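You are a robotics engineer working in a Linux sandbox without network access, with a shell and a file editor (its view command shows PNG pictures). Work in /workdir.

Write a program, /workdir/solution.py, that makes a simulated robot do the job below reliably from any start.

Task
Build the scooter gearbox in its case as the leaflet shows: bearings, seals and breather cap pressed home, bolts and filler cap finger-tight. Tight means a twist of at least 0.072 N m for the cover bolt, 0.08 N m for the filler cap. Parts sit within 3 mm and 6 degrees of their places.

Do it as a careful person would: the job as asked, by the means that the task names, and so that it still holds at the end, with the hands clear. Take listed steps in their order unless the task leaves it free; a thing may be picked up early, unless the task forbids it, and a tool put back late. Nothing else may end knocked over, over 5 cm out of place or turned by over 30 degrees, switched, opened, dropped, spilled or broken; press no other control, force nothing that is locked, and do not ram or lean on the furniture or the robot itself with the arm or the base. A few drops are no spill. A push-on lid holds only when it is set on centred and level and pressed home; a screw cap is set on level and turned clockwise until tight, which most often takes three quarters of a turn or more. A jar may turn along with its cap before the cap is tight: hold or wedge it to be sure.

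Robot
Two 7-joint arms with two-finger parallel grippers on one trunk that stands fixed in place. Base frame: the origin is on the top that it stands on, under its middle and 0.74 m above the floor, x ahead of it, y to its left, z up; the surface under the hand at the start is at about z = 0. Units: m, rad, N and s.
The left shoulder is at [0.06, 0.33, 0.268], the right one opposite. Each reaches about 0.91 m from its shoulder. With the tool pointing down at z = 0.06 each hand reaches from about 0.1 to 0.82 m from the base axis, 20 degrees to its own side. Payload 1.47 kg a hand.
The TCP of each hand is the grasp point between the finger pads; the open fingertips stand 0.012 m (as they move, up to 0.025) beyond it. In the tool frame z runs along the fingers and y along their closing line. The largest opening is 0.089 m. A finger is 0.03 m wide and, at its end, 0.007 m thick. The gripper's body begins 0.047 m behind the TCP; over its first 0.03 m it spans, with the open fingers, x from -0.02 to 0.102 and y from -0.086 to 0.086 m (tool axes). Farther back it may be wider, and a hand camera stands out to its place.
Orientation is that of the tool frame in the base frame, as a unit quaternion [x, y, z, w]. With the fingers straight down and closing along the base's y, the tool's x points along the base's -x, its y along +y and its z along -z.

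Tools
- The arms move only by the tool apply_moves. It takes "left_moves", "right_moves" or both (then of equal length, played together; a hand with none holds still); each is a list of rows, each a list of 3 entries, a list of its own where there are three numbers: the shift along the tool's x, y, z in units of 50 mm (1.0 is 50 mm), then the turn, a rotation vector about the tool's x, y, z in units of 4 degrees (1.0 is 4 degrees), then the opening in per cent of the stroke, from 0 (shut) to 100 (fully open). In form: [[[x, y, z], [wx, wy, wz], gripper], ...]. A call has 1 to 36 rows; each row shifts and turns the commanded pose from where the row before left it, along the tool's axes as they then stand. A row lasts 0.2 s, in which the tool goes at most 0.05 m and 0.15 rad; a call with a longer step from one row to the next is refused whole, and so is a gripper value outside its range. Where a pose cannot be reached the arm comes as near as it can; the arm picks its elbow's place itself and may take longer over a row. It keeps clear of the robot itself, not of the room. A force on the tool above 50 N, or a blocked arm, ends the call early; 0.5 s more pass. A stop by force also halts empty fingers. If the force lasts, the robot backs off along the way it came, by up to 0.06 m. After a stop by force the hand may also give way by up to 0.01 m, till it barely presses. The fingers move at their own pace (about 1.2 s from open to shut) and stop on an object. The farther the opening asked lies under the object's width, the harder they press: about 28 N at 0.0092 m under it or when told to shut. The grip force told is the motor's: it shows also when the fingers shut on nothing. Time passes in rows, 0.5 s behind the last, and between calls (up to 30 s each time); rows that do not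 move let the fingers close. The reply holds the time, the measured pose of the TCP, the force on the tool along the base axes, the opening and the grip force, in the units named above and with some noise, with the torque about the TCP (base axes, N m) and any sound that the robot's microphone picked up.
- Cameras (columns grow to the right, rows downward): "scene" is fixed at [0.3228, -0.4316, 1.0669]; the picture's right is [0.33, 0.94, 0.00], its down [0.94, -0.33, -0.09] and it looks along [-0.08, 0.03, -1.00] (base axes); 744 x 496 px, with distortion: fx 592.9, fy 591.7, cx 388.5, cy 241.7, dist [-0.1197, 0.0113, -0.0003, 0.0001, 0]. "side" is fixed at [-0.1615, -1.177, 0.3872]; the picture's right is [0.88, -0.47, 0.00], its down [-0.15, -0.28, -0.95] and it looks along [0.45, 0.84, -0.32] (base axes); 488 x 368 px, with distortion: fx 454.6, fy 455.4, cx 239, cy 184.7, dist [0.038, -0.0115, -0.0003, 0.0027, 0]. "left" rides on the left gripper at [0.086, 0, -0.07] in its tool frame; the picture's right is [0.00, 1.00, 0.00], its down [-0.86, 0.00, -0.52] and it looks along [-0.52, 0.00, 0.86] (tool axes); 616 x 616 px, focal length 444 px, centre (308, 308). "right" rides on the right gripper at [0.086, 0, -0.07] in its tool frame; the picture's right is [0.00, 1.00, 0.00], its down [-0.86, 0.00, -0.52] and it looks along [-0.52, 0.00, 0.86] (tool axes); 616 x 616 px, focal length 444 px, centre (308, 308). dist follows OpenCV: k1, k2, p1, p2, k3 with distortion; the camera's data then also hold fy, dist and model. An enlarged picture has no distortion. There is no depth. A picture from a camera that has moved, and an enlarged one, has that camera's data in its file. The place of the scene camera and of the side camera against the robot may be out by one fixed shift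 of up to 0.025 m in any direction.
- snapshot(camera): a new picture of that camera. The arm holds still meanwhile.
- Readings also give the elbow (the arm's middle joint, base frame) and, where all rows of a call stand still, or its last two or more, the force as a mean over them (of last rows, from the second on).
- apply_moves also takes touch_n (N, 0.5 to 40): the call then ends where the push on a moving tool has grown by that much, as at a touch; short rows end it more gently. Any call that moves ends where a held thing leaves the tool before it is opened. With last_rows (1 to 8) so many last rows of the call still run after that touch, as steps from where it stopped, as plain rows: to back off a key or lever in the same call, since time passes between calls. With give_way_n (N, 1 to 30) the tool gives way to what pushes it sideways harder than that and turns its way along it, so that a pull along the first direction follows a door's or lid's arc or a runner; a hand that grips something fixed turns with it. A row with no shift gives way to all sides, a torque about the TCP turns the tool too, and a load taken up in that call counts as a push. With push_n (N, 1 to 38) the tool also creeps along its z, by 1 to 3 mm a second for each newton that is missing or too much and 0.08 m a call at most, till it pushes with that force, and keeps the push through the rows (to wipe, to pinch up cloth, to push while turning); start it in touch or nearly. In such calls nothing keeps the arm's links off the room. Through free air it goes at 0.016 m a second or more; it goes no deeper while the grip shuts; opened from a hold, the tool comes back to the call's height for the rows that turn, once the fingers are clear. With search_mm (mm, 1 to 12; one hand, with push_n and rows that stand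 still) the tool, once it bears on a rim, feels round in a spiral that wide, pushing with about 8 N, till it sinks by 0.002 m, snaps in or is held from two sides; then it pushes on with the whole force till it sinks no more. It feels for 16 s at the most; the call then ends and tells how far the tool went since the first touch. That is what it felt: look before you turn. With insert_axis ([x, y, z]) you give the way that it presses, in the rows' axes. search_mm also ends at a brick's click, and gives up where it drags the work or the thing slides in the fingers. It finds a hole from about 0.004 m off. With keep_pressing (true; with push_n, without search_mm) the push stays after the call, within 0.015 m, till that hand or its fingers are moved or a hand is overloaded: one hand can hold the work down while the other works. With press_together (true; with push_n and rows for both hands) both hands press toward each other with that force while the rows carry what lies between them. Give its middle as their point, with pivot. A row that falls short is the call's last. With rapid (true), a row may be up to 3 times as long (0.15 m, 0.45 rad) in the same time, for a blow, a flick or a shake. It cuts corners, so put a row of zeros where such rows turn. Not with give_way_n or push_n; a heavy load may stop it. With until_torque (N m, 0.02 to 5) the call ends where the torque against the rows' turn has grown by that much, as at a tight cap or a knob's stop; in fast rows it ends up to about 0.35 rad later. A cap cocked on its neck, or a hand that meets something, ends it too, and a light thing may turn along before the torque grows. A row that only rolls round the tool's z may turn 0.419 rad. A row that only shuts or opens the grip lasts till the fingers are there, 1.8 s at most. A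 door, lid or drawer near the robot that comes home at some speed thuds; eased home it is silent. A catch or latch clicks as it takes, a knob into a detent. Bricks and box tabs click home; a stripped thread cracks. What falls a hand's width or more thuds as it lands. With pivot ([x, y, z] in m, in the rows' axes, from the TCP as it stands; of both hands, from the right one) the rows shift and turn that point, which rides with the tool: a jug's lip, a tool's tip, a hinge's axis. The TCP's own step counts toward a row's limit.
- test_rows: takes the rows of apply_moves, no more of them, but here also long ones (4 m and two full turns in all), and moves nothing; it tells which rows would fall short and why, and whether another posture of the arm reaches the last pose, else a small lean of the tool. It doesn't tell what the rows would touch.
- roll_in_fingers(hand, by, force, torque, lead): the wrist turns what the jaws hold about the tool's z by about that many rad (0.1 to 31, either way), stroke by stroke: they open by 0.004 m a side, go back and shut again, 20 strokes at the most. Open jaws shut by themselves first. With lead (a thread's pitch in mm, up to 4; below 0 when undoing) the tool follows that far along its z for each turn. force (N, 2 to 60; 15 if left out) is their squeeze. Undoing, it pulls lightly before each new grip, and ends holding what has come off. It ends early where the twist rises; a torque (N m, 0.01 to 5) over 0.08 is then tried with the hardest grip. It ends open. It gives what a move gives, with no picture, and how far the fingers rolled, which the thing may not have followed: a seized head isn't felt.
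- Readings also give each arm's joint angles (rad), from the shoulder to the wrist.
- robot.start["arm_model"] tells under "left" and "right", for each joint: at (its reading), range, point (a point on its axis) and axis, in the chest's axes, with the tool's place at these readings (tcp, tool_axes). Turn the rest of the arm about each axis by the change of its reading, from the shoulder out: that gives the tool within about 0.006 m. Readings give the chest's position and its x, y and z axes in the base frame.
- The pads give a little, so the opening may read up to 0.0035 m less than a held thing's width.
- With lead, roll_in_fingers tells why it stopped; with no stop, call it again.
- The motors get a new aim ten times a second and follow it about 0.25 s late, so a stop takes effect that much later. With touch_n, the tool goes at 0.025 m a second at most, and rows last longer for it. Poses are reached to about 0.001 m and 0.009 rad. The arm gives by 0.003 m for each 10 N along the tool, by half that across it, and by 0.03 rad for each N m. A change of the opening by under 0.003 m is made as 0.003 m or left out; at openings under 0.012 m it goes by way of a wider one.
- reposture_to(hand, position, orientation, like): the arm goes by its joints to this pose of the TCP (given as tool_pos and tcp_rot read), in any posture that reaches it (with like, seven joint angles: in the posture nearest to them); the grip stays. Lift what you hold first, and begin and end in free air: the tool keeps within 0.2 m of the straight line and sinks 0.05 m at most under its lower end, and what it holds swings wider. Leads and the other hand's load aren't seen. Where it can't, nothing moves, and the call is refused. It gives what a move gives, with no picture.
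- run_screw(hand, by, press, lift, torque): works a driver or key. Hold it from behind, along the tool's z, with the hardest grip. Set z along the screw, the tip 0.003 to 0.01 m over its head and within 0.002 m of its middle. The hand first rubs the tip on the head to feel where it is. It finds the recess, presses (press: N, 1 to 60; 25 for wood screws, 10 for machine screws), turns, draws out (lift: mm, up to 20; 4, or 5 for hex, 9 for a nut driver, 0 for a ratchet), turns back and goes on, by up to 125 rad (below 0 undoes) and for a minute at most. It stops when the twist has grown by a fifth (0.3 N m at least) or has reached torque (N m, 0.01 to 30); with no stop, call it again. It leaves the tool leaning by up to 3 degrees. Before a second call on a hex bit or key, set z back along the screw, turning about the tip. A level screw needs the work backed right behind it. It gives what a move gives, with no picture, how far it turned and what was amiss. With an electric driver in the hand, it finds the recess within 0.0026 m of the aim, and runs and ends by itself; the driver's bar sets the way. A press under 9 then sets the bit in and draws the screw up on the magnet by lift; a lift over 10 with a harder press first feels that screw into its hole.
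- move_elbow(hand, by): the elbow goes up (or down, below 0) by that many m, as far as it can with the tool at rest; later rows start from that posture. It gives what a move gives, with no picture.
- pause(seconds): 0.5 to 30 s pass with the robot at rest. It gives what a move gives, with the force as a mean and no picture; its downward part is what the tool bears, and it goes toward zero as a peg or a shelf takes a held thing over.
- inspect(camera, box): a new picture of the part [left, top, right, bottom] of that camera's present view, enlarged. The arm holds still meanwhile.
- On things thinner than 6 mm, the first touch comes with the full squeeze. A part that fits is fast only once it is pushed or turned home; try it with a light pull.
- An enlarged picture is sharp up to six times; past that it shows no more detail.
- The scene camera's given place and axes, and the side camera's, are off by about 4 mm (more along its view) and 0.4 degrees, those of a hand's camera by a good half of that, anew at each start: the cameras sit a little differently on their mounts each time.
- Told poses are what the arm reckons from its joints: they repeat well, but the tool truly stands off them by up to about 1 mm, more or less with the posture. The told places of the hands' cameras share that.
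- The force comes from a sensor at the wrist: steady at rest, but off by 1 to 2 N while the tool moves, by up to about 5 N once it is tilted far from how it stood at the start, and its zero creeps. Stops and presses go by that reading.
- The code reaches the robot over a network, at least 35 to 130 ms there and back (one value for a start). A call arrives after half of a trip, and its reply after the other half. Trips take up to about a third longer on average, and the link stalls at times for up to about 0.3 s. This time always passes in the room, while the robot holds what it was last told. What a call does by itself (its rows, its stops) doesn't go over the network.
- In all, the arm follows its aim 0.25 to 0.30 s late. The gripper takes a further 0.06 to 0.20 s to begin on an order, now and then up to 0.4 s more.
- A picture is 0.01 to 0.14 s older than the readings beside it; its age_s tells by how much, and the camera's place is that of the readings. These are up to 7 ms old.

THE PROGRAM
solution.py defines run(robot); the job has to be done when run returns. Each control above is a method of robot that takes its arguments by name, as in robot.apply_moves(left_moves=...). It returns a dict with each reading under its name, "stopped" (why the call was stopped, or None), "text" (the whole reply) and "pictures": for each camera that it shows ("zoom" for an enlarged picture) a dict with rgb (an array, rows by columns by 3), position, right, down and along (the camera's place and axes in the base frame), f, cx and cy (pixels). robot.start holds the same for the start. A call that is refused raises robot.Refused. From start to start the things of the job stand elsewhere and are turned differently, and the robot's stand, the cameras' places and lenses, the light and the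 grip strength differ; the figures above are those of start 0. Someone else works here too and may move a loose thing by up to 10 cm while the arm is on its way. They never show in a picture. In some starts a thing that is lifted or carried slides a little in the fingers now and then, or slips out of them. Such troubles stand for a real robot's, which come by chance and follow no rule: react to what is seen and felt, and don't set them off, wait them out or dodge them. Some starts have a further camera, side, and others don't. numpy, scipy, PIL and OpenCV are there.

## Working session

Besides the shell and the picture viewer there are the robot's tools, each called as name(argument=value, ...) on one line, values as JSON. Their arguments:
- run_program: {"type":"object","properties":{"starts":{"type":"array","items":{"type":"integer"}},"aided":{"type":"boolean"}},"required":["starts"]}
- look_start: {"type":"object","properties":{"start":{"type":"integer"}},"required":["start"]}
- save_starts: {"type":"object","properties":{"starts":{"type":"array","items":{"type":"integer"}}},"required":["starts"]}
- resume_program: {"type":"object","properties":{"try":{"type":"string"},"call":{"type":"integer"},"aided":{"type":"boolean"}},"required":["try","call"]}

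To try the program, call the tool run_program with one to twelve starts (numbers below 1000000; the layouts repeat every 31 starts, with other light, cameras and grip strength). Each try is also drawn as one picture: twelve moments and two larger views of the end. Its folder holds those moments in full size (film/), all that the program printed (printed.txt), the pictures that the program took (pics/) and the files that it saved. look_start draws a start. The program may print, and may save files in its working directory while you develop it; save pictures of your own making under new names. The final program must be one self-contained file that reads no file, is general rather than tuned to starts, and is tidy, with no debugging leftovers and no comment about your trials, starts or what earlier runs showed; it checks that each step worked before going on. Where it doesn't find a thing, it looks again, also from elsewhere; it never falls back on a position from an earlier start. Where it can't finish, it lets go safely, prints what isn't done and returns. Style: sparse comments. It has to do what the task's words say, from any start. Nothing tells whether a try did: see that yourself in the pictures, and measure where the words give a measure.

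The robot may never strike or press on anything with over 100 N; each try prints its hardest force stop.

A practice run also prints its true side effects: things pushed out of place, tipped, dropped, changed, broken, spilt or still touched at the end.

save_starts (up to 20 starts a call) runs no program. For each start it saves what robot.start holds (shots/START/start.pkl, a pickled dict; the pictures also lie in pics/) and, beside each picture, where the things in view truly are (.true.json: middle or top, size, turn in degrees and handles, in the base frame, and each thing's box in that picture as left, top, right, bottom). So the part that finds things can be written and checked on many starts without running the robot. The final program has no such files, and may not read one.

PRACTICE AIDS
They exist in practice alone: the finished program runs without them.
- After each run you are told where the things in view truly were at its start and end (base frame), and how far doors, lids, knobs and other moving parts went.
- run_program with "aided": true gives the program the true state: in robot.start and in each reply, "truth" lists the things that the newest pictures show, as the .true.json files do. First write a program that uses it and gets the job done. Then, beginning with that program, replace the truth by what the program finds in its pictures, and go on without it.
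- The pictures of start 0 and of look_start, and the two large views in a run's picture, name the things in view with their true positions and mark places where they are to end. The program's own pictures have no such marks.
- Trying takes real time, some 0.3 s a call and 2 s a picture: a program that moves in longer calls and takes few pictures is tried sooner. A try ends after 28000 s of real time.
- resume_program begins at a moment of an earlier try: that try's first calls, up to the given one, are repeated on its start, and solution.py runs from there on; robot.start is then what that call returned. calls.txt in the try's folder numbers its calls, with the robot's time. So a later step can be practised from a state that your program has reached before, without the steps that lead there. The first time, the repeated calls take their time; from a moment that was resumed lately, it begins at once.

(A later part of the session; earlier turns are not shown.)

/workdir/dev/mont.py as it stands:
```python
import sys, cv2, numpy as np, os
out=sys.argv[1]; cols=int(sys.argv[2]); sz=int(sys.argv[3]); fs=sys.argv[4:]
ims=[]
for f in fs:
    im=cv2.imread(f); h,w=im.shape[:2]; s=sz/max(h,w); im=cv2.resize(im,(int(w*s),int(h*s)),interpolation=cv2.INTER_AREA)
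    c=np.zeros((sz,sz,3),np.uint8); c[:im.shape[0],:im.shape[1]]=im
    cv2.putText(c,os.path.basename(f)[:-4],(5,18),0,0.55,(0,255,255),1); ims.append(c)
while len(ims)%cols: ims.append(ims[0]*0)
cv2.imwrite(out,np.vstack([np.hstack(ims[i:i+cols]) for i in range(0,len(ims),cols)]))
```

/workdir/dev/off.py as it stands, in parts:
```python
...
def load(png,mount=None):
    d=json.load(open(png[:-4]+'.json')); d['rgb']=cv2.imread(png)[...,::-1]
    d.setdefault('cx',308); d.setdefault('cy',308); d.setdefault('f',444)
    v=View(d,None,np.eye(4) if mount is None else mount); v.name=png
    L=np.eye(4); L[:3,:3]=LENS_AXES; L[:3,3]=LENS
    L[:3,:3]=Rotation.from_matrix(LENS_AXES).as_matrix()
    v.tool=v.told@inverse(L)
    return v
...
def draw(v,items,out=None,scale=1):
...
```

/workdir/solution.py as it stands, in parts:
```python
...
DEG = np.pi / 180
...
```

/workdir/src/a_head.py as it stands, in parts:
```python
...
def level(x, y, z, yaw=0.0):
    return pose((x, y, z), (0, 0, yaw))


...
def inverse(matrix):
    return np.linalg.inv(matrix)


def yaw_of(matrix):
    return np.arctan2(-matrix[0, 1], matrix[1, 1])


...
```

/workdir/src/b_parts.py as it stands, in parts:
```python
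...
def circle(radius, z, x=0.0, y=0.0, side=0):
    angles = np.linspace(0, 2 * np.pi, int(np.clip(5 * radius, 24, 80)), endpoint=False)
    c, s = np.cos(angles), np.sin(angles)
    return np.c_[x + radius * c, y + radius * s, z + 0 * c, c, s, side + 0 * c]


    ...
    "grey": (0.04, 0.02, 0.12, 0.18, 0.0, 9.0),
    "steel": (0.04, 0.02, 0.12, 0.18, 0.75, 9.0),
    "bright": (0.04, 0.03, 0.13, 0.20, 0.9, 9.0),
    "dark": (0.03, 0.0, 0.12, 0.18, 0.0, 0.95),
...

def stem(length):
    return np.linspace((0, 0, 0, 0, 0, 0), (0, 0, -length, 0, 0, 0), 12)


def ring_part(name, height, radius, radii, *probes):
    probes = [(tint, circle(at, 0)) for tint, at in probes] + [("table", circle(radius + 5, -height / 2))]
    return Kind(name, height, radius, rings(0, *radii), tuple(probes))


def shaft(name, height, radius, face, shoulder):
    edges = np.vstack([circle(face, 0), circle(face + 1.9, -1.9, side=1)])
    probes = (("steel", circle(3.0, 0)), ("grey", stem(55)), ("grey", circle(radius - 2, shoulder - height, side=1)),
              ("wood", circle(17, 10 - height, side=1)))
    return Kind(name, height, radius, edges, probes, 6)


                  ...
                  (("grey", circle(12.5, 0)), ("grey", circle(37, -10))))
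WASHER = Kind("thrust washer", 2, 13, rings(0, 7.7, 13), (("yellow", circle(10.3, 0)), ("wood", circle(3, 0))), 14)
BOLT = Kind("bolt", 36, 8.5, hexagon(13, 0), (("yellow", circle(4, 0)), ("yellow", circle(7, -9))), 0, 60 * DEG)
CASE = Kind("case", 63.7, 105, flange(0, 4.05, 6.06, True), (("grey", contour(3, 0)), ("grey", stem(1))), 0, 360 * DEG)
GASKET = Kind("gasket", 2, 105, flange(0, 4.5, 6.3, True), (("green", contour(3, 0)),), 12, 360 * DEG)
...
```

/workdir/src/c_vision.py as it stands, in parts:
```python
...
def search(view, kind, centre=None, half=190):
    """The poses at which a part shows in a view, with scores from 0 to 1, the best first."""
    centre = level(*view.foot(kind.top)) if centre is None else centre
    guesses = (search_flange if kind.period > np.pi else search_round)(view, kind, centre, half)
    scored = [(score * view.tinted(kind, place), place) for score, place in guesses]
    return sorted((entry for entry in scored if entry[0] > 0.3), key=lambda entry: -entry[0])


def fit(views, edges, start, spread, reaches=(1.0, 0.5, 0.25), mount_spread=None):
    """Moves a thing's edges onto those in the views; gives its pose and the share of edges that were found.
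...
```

View /tmp/t.jpg

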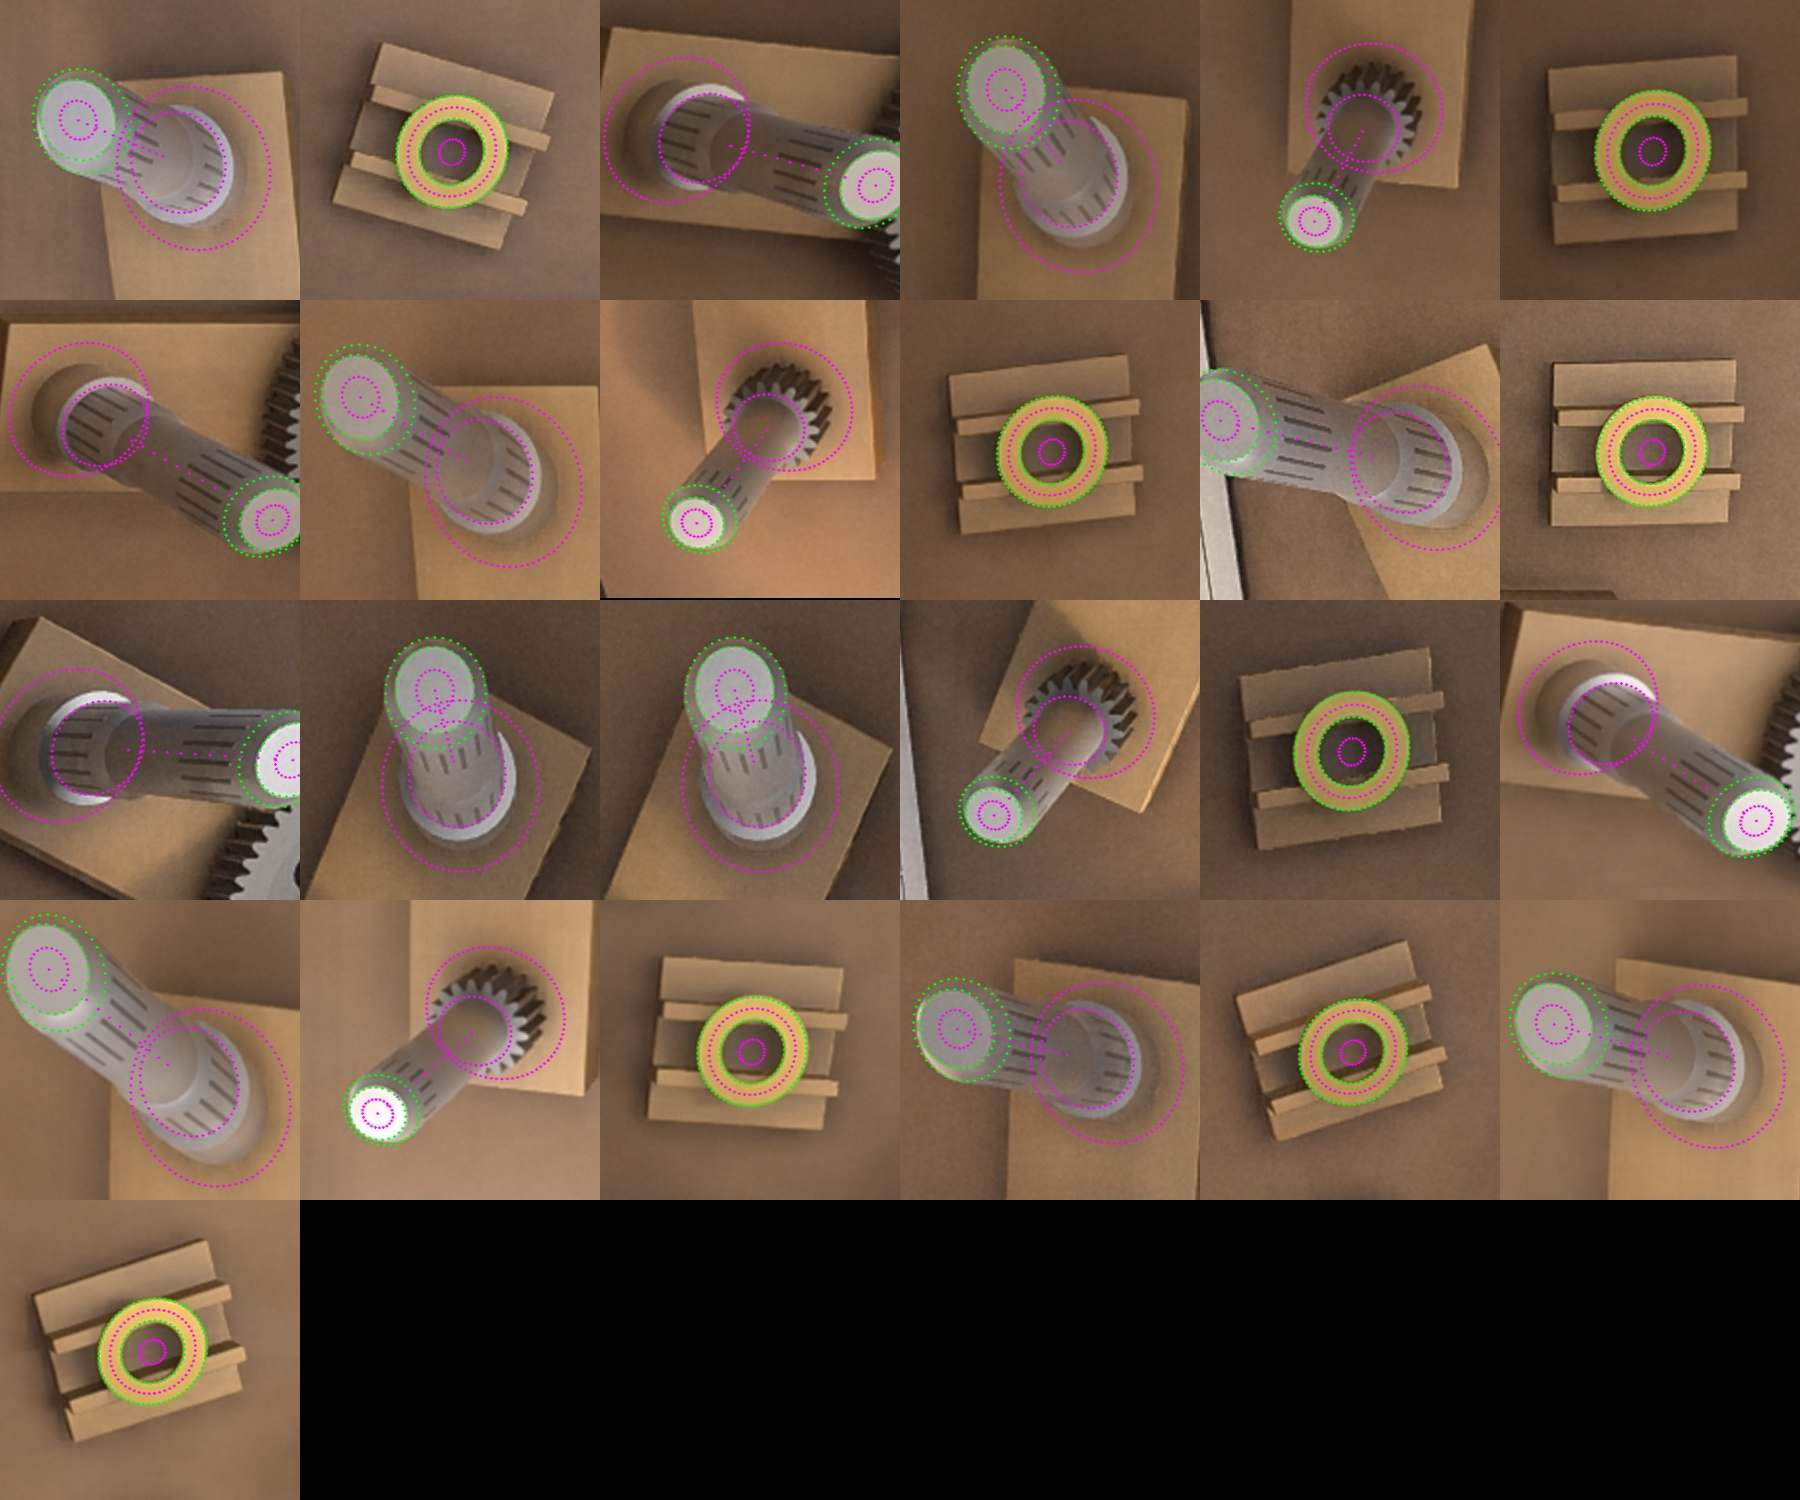

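```bash
cd /workdir; python - <<'EOF'
s=open('src/b_parts.py').read()
s=s.replace('''(("steel", circle(3.0, 0)), ("grey", stem(55)), ("grey", circle(radius - 2, shoulder - height, side=1)),
''','''(("bright", circle(3.0, 0)), ("grey", circle(radius - 2, shoulder - height, side=1)),
''').replace('''    "steel": (0.04, 0.02, 0.12, 0.18, 0.75, 9.0),
''','').replace('("wood", circle(3, 0))','("hole", circle(3, 0))').replace('("grey", stem(1))','("grey", circle(14, -40))')
i=s.index('def stem('); j=s.index('def ring_part')
s=s[:i]+s[j:]
open('src/b_parts.py','w').write(s)
EOF
cat > dev/t4.py <<'EOF'
exec(open('/workdir/dev/off.py').read())
np.set_printoptions(precision=2,suppress=True)
for s in (0,5,9,12,20,21,26,119):
    mount=np.eye(4)
    vs=[load(p,mount) for p in sorted(glob.glob(f'runs/008_start{s}/pics/0[1-9]*right.png'))]
    g=[search(v,CASE)[:1] for v in vs]
    print(s,[(round(x[0][0],2),np.round(x[0][1][:3,3],1).tolist()) if x else None for x in g])
    st=max([x[0] for x in g if x],key=lambda e:e[0])[1]; st=level(st[0,3],st[1,3],CASE.top,yaw_of(st))
    pl,sh=fit(vs,CASE.edges,st,(5,5,0.01,.02,.02,.03),(4,2,1,.5,.3),(3,3,5,.01,.01,.01))
    print('   ',pl[:3,3],yaw_of(pl)/DEG,pl[2,:2]*1000,round(sh,2),'mount',mount[:3,3],Rotation.from_matrix(mount[:3,:3]).as_rotvec()*1000)
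    for v in vs:
        p2,sh=fit([v],CASE.edges,pl,(5,5,5,.02,.02,.03),(.5,.3)); d=inverse(pl)@p2
        print('       ',d[:3,3],Rotation.from_matrix(d[:3,:3]).as_rotvec()*1000,round(sh,2))
    if s==0: cv2.imwrite('/tmp/t.jpg',np.vstack([np.hstack([draw(v,[(CASE.edges,pl,(0,255,0))],scale=1.5) for v in vs[i:i+2]]) for i in (0,2)]))
EOF
python dev/t4.py
```

```text
0 [(0.95, [243.0, -430.2, 60.9]), (0.95, [240.5, -427.8, 60.8]), (0.96, [237.8, -430.4, 60.8]), (0.93, [240.4, -432.8, 61.2])]
    [ 240.44 -430.38   63.7 ] -90.02490241770886 [-3.48  1.84] 0.94 mount [ 0.81  0.26 -3.43] [ 3.55  0.55 -1.22]
        [-0.09  0.01  0.11] [-0.77  0.24  0.5 ] 0.95
        [ 0.09  0.01 -0.08] [-0.74  1.2  -0.51] 0.95
        [ 0.06 -0.06 -0.16] [-0.86  1.16 -1.04] 0.96
        [-0.02 -0.03  0.03] [-0.27 -2.11  0.12] 0.93
5 [(0.95, [244.2, -431.3, 62.3]), (0.93, [241.6, -426.2, 62.3]), (0.93, [236.7, -428.7, 62.6]), (0.93, [238.8, -433.6, 62.5])]
    [ 243.82 -432.56   63.7 ] -89.98619798989198 [ -8.21 -13.29] 0.35 mount [-3.35  0.6  -1.28] [2.86 7.3  7.7 ]
        [ 0.05  0.   -0.11] [2.23 0.98 0.42] 0.94
        [ 0.33 -0.42  1.86] [ 30.45  10.36 -14.04] 0.23
        [-0.11 -0.2  -0.06] [ 3.64 -3.45 -5.04] 0.15
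        [-0.3   0.13 -0.14] [-7.98 -4.44 -1.89] 0.21
9 [(0.95, [290.5, -428.0, 58.7]), (0.95, [287.8, -429.2, 58.6]), (0.95, [288.7, -432.5, 58.8]), (0.95, [291.9, -431.1, 58.7])]
    [ 289.71 -430.23   63.7 ] -89.93504170600727 [-2.8   0.21] 0.93 mount [-1.11  1.59 -5.17] [ 1.26 -0.87 -6.13]
        [-0.07 -0.15  0.2 ] [-4.69 -3.03 -0.13] 0.95
        [-0.05  0.18  0.11] [-0.39 -0.56 -0.59] 0.95
        [ 0.11 -0.07  0.18] [ 1.39  2.01 -0.97] 0.94
        [-0.    0.13 -0.01] [-1.23  0.34  0.48] 0.94
12 [(0.97, [291.5, -431.3, 67.7]), (0.97, [291.8, -429.0, 67.5]), (0.96, [289.7, -428.8, 67.6]), (0.95, [289.6, -430.8, 67.7])]
    [ 290.66 -430.06   63.7 ] -90.06458323685179 [-3.41  0.74] 0.95 mount [ 1.67 -2.74  3.04] [-1.15 -0.46 -2.9 ]
        [ 0.13 -0.05  0.17] [-2.48  0.67  0.41] 0.96
        [-0.04 -0.   -0.12] [-2.56  1.69  0.04] 0.97
        [-0.01 -0.04 -0.04] [-0.5  -0.26 -0.45] 0.95
        [-0.04  0.1  -0.12] [-0.01 -1.26  0.35] 0.93
20 [(0.91, [239.6, -432.1, 67.5]), (0.92, [241.7, -431.4, 67.1]), (0.94, [241.2, -429.8, 67.5]), (0.91, [239.0, -430.2, 67.4])]
    [ 240.39 -430.83   63.7 ] -90.11329144358946 [ 1.15 -0.83] 0.91 mount [ 1.41 -0.48  3.8 ] [ 1.97 -2.6   4.78]
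        [-0.09 -0.06  0.24] [-3.52 -2.45 -0.24] 0.91
        [-0.14  0.04 -0.08] [-2.82 -0.03  0.02] 0.92
        [0.19 0.1  0.16] [ 0.92  2.35 -0.55] 0.93
        [ 0.06 -0.04 -0.04] [0.68 0.8  0.19] 0.91
21 [(0.92, [290.7, -431.7, 64.7]), (0.94, [291.3, -429.7, 64.4]), (0.93, [289.3, -429.3, 64.6]), (0.91, [288.7, -431.2, 64.9])]
    [ 289.99 -430.43   63.7 ] -90.17907228482964 [-1.11  0.65] 0.91 mount [ 0.76 -0.56  0.76] [0.7  1.83 4.18]
        [-0.04 -0.04  0.13] [-3.3  -0.28  0.68] 0.9
        [-0.03  0.05  0.02] [ 0.16 -0.23 -0.02] 0.92
        [ 0.07 -0.01 -0.02] [ 0.55  1.01 -0.84] 0.92
        [0.01 0.01 0.12] [-1.04  0.46 -0.01] 0.9
26 [(0.94, [293.7, -430.9, 61.6]), (0.92, [289.8, -426.0, 61.2]), (0.93, [285.2, -430.1, 61.9]), (0.92, [289.0, -434.7, 61.6])]
    [ 293.01 -431.94   63.7 ] -90.02304551754165 [1.73 2.29] 0.33 mount [-0.39 -1.75 -2.64] [-7.46 -1.24 -0.6 ]
        [ 0.03  0.01 -0.07] [1.46 0.73 0.07] 0.94
        [ 0.06 -0.03  0.34] [-7.03 -6.49  3.25] 0.16
        [-0.25 -0.12  0.25] [ 0.09  2.39 -1.67] 0.17
        [-0.44  0.21  1.9 ] [-2.36 16.16  3.13] 0.16
119 [(0.95, [289.6, -432.4, 61.9]), (0.94, [291.6, -431.3, 61.3]), (0.95, [290.5, -429.4, 61.8]), (0.93, [288.7, -430.3, 61.8])]
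    [ 290.15 -430.85   63.7 ] -90.09461573353046 [0.3  1.23] 0.93 mount [ 0.95  1.06 -1.41] [-2.97  1.44 -1.43]
        [ 0.09 -0.07  0.24] [-3.07  0.28  0.5 ] 0.95
        [-0.01  0.03 -0.27] [-2.53  2.01 -0.5 ] 0.94
        [ 0.01 -0.04  0.14] [ 0.23  1.17 -0.67] 0.94
        [-0.11  0.09  0.02] [-0.34 -0.73  0.35] 0.93
```

View /tmp/t.jpg

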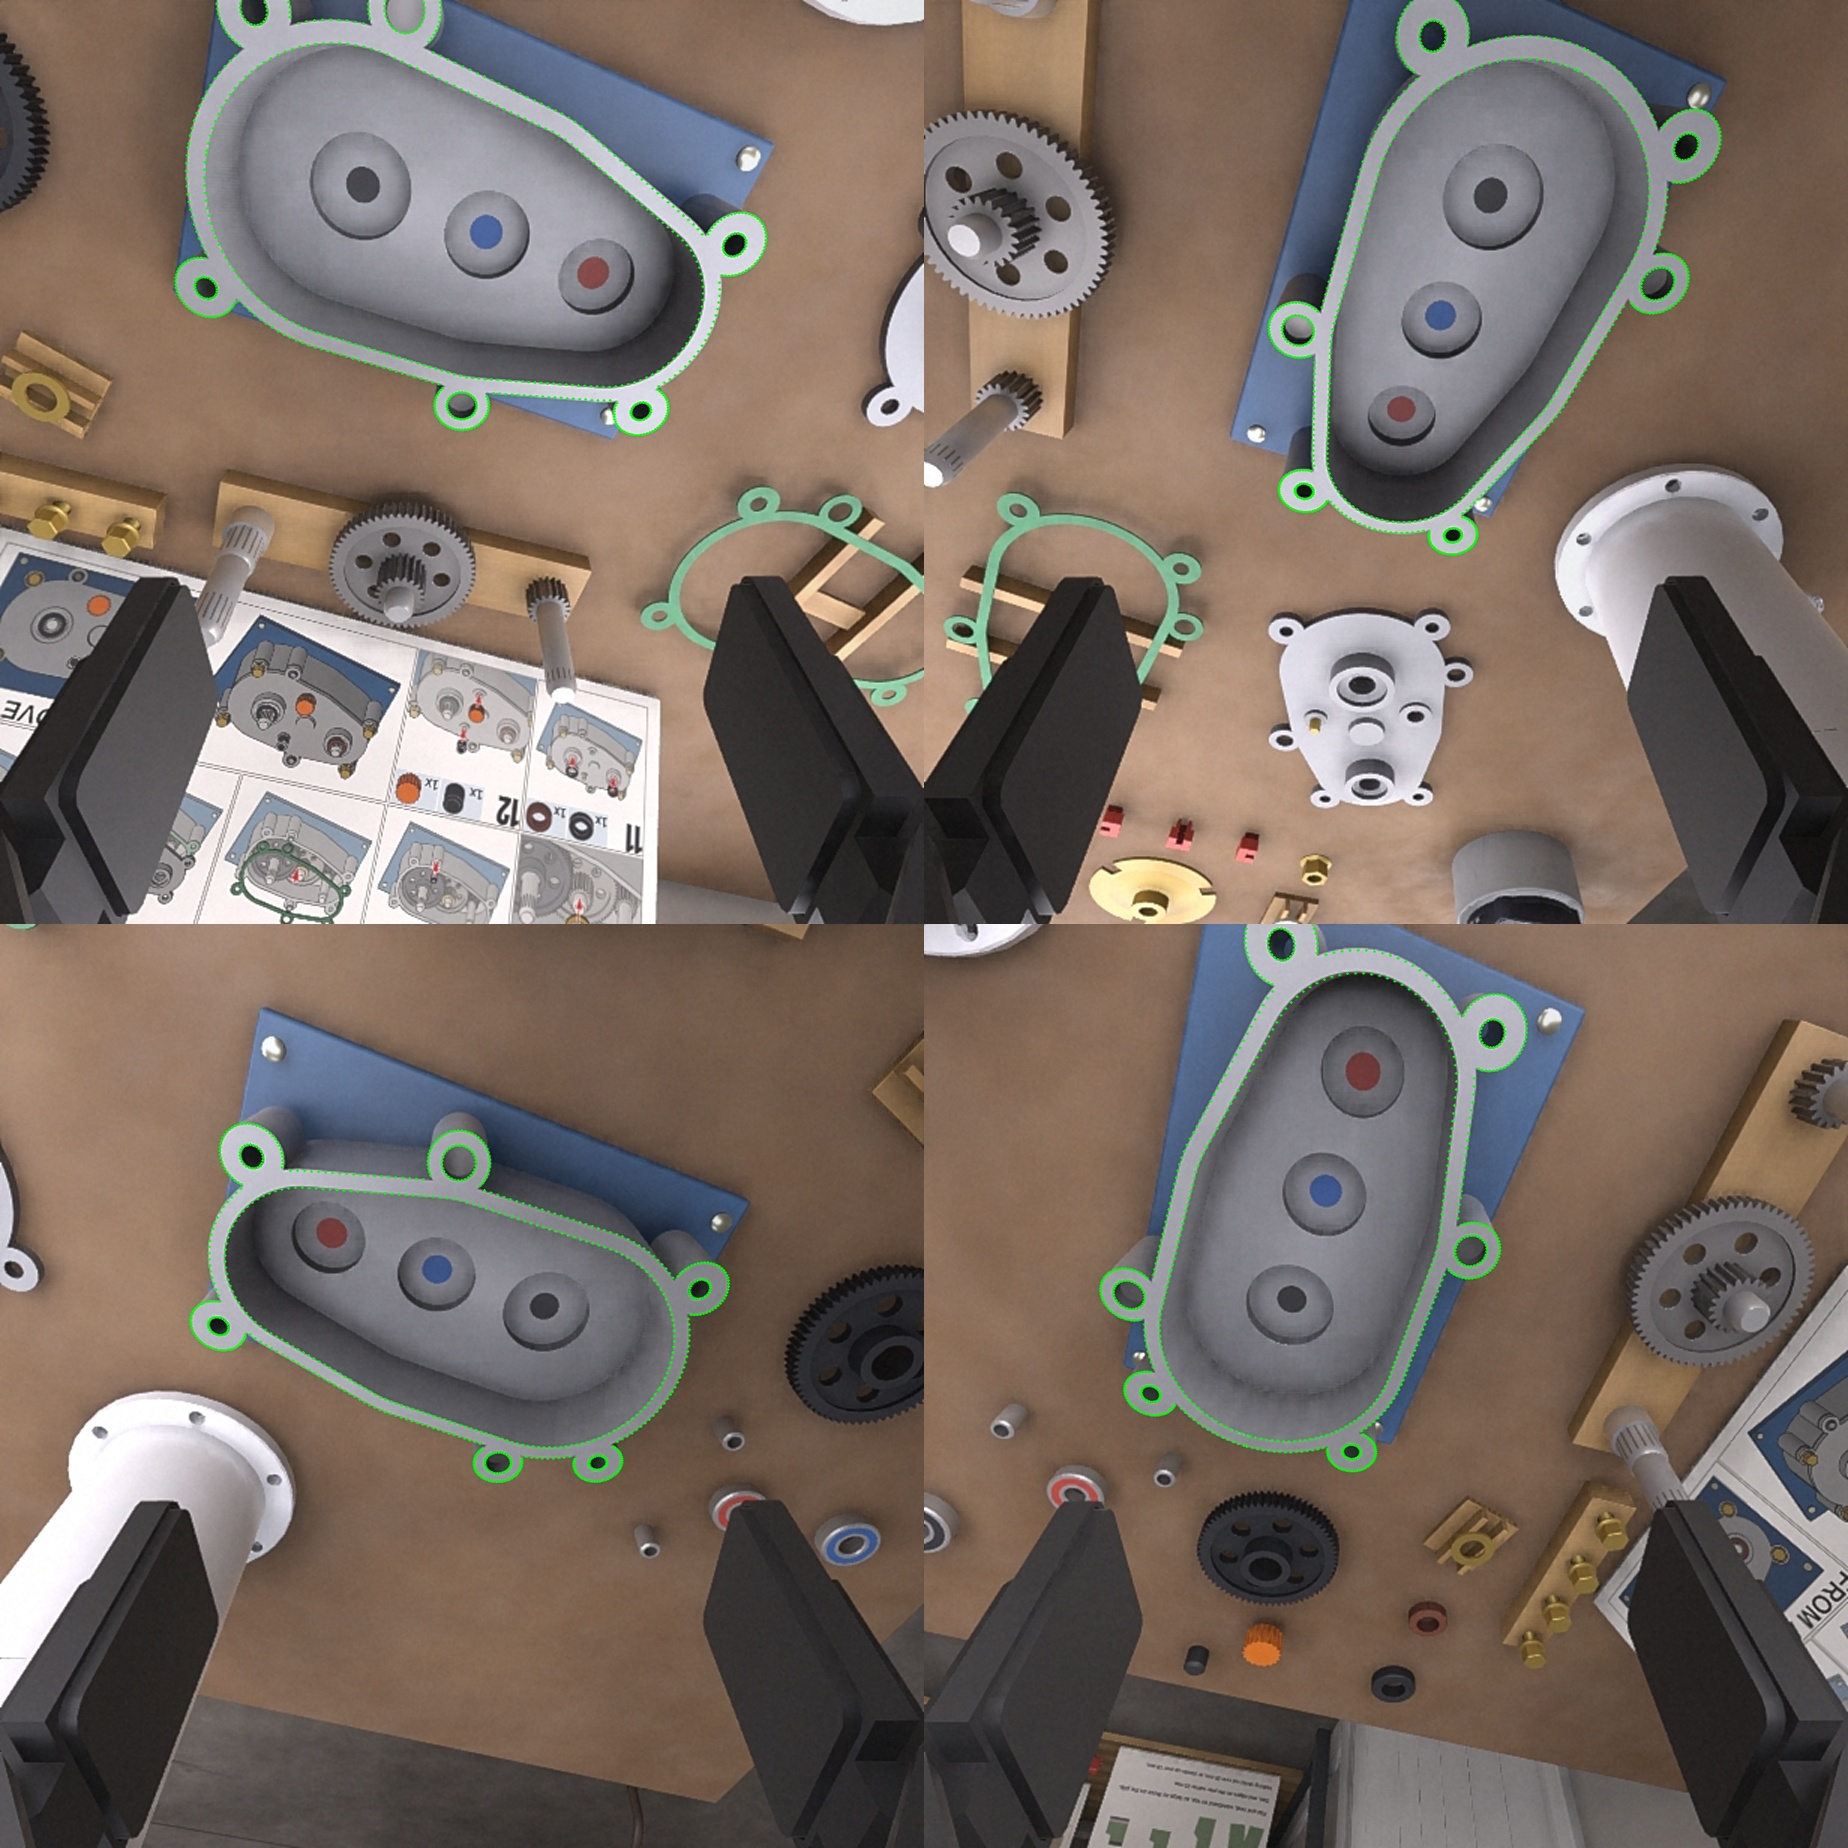

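```bash
cd /workdir; ls runs/007_start0/ | head -80 | tr '\n' ' '; python dev/mont.py /tmp/m.jpg 4 480 $(ls runs/007_start0/s_*.png | head -12)
```

```text
calls.txt film film.png g_bolt.pkl g_bolt.png g_breather.pkl g_breather.png g_counter.pkl g_counter.png g_dowel.pkl g_dowel.png g_filler.pkl g_filler.png g_gear.pkl g_gear.png g_ins.pkl g_ins.png g_med.pkl g_med.png g_outs.pkl g_outs.png g_seal1.pkl g_seal1.png g_seal2.pkl g_seal2.png h_bolt.pkl h_bolt.png h_breather.pkl h_breather.png h_counter.pkl h_counter.png h_dowel.pkl h_dowel.png h_filler.pkl h_filler.png h_gear.pkl h_gear.png h_ins.pkl h_ins.png h_med.pkl h_med.png h_outs.pkl h_outs.png h_seal1.pkl h_seal1.png h_seal2.pkl h_seal2.png pics printed.txt s_bolt.pkl s_bolt.png s_breather.pkl s_breather.png s_counter.pkl s_counter.png s_dowel.pkl s_dowel.png s_filler.pkl s_filler.png s_gear.pkl s_gear.png s_ins.pkl s_ins.png s_med.pkl s_med.png s_outs.pkl s_outs.png s_seal1.pkl s_seal1.png s_seal2.pkl s_seal2.png solution.py 
```

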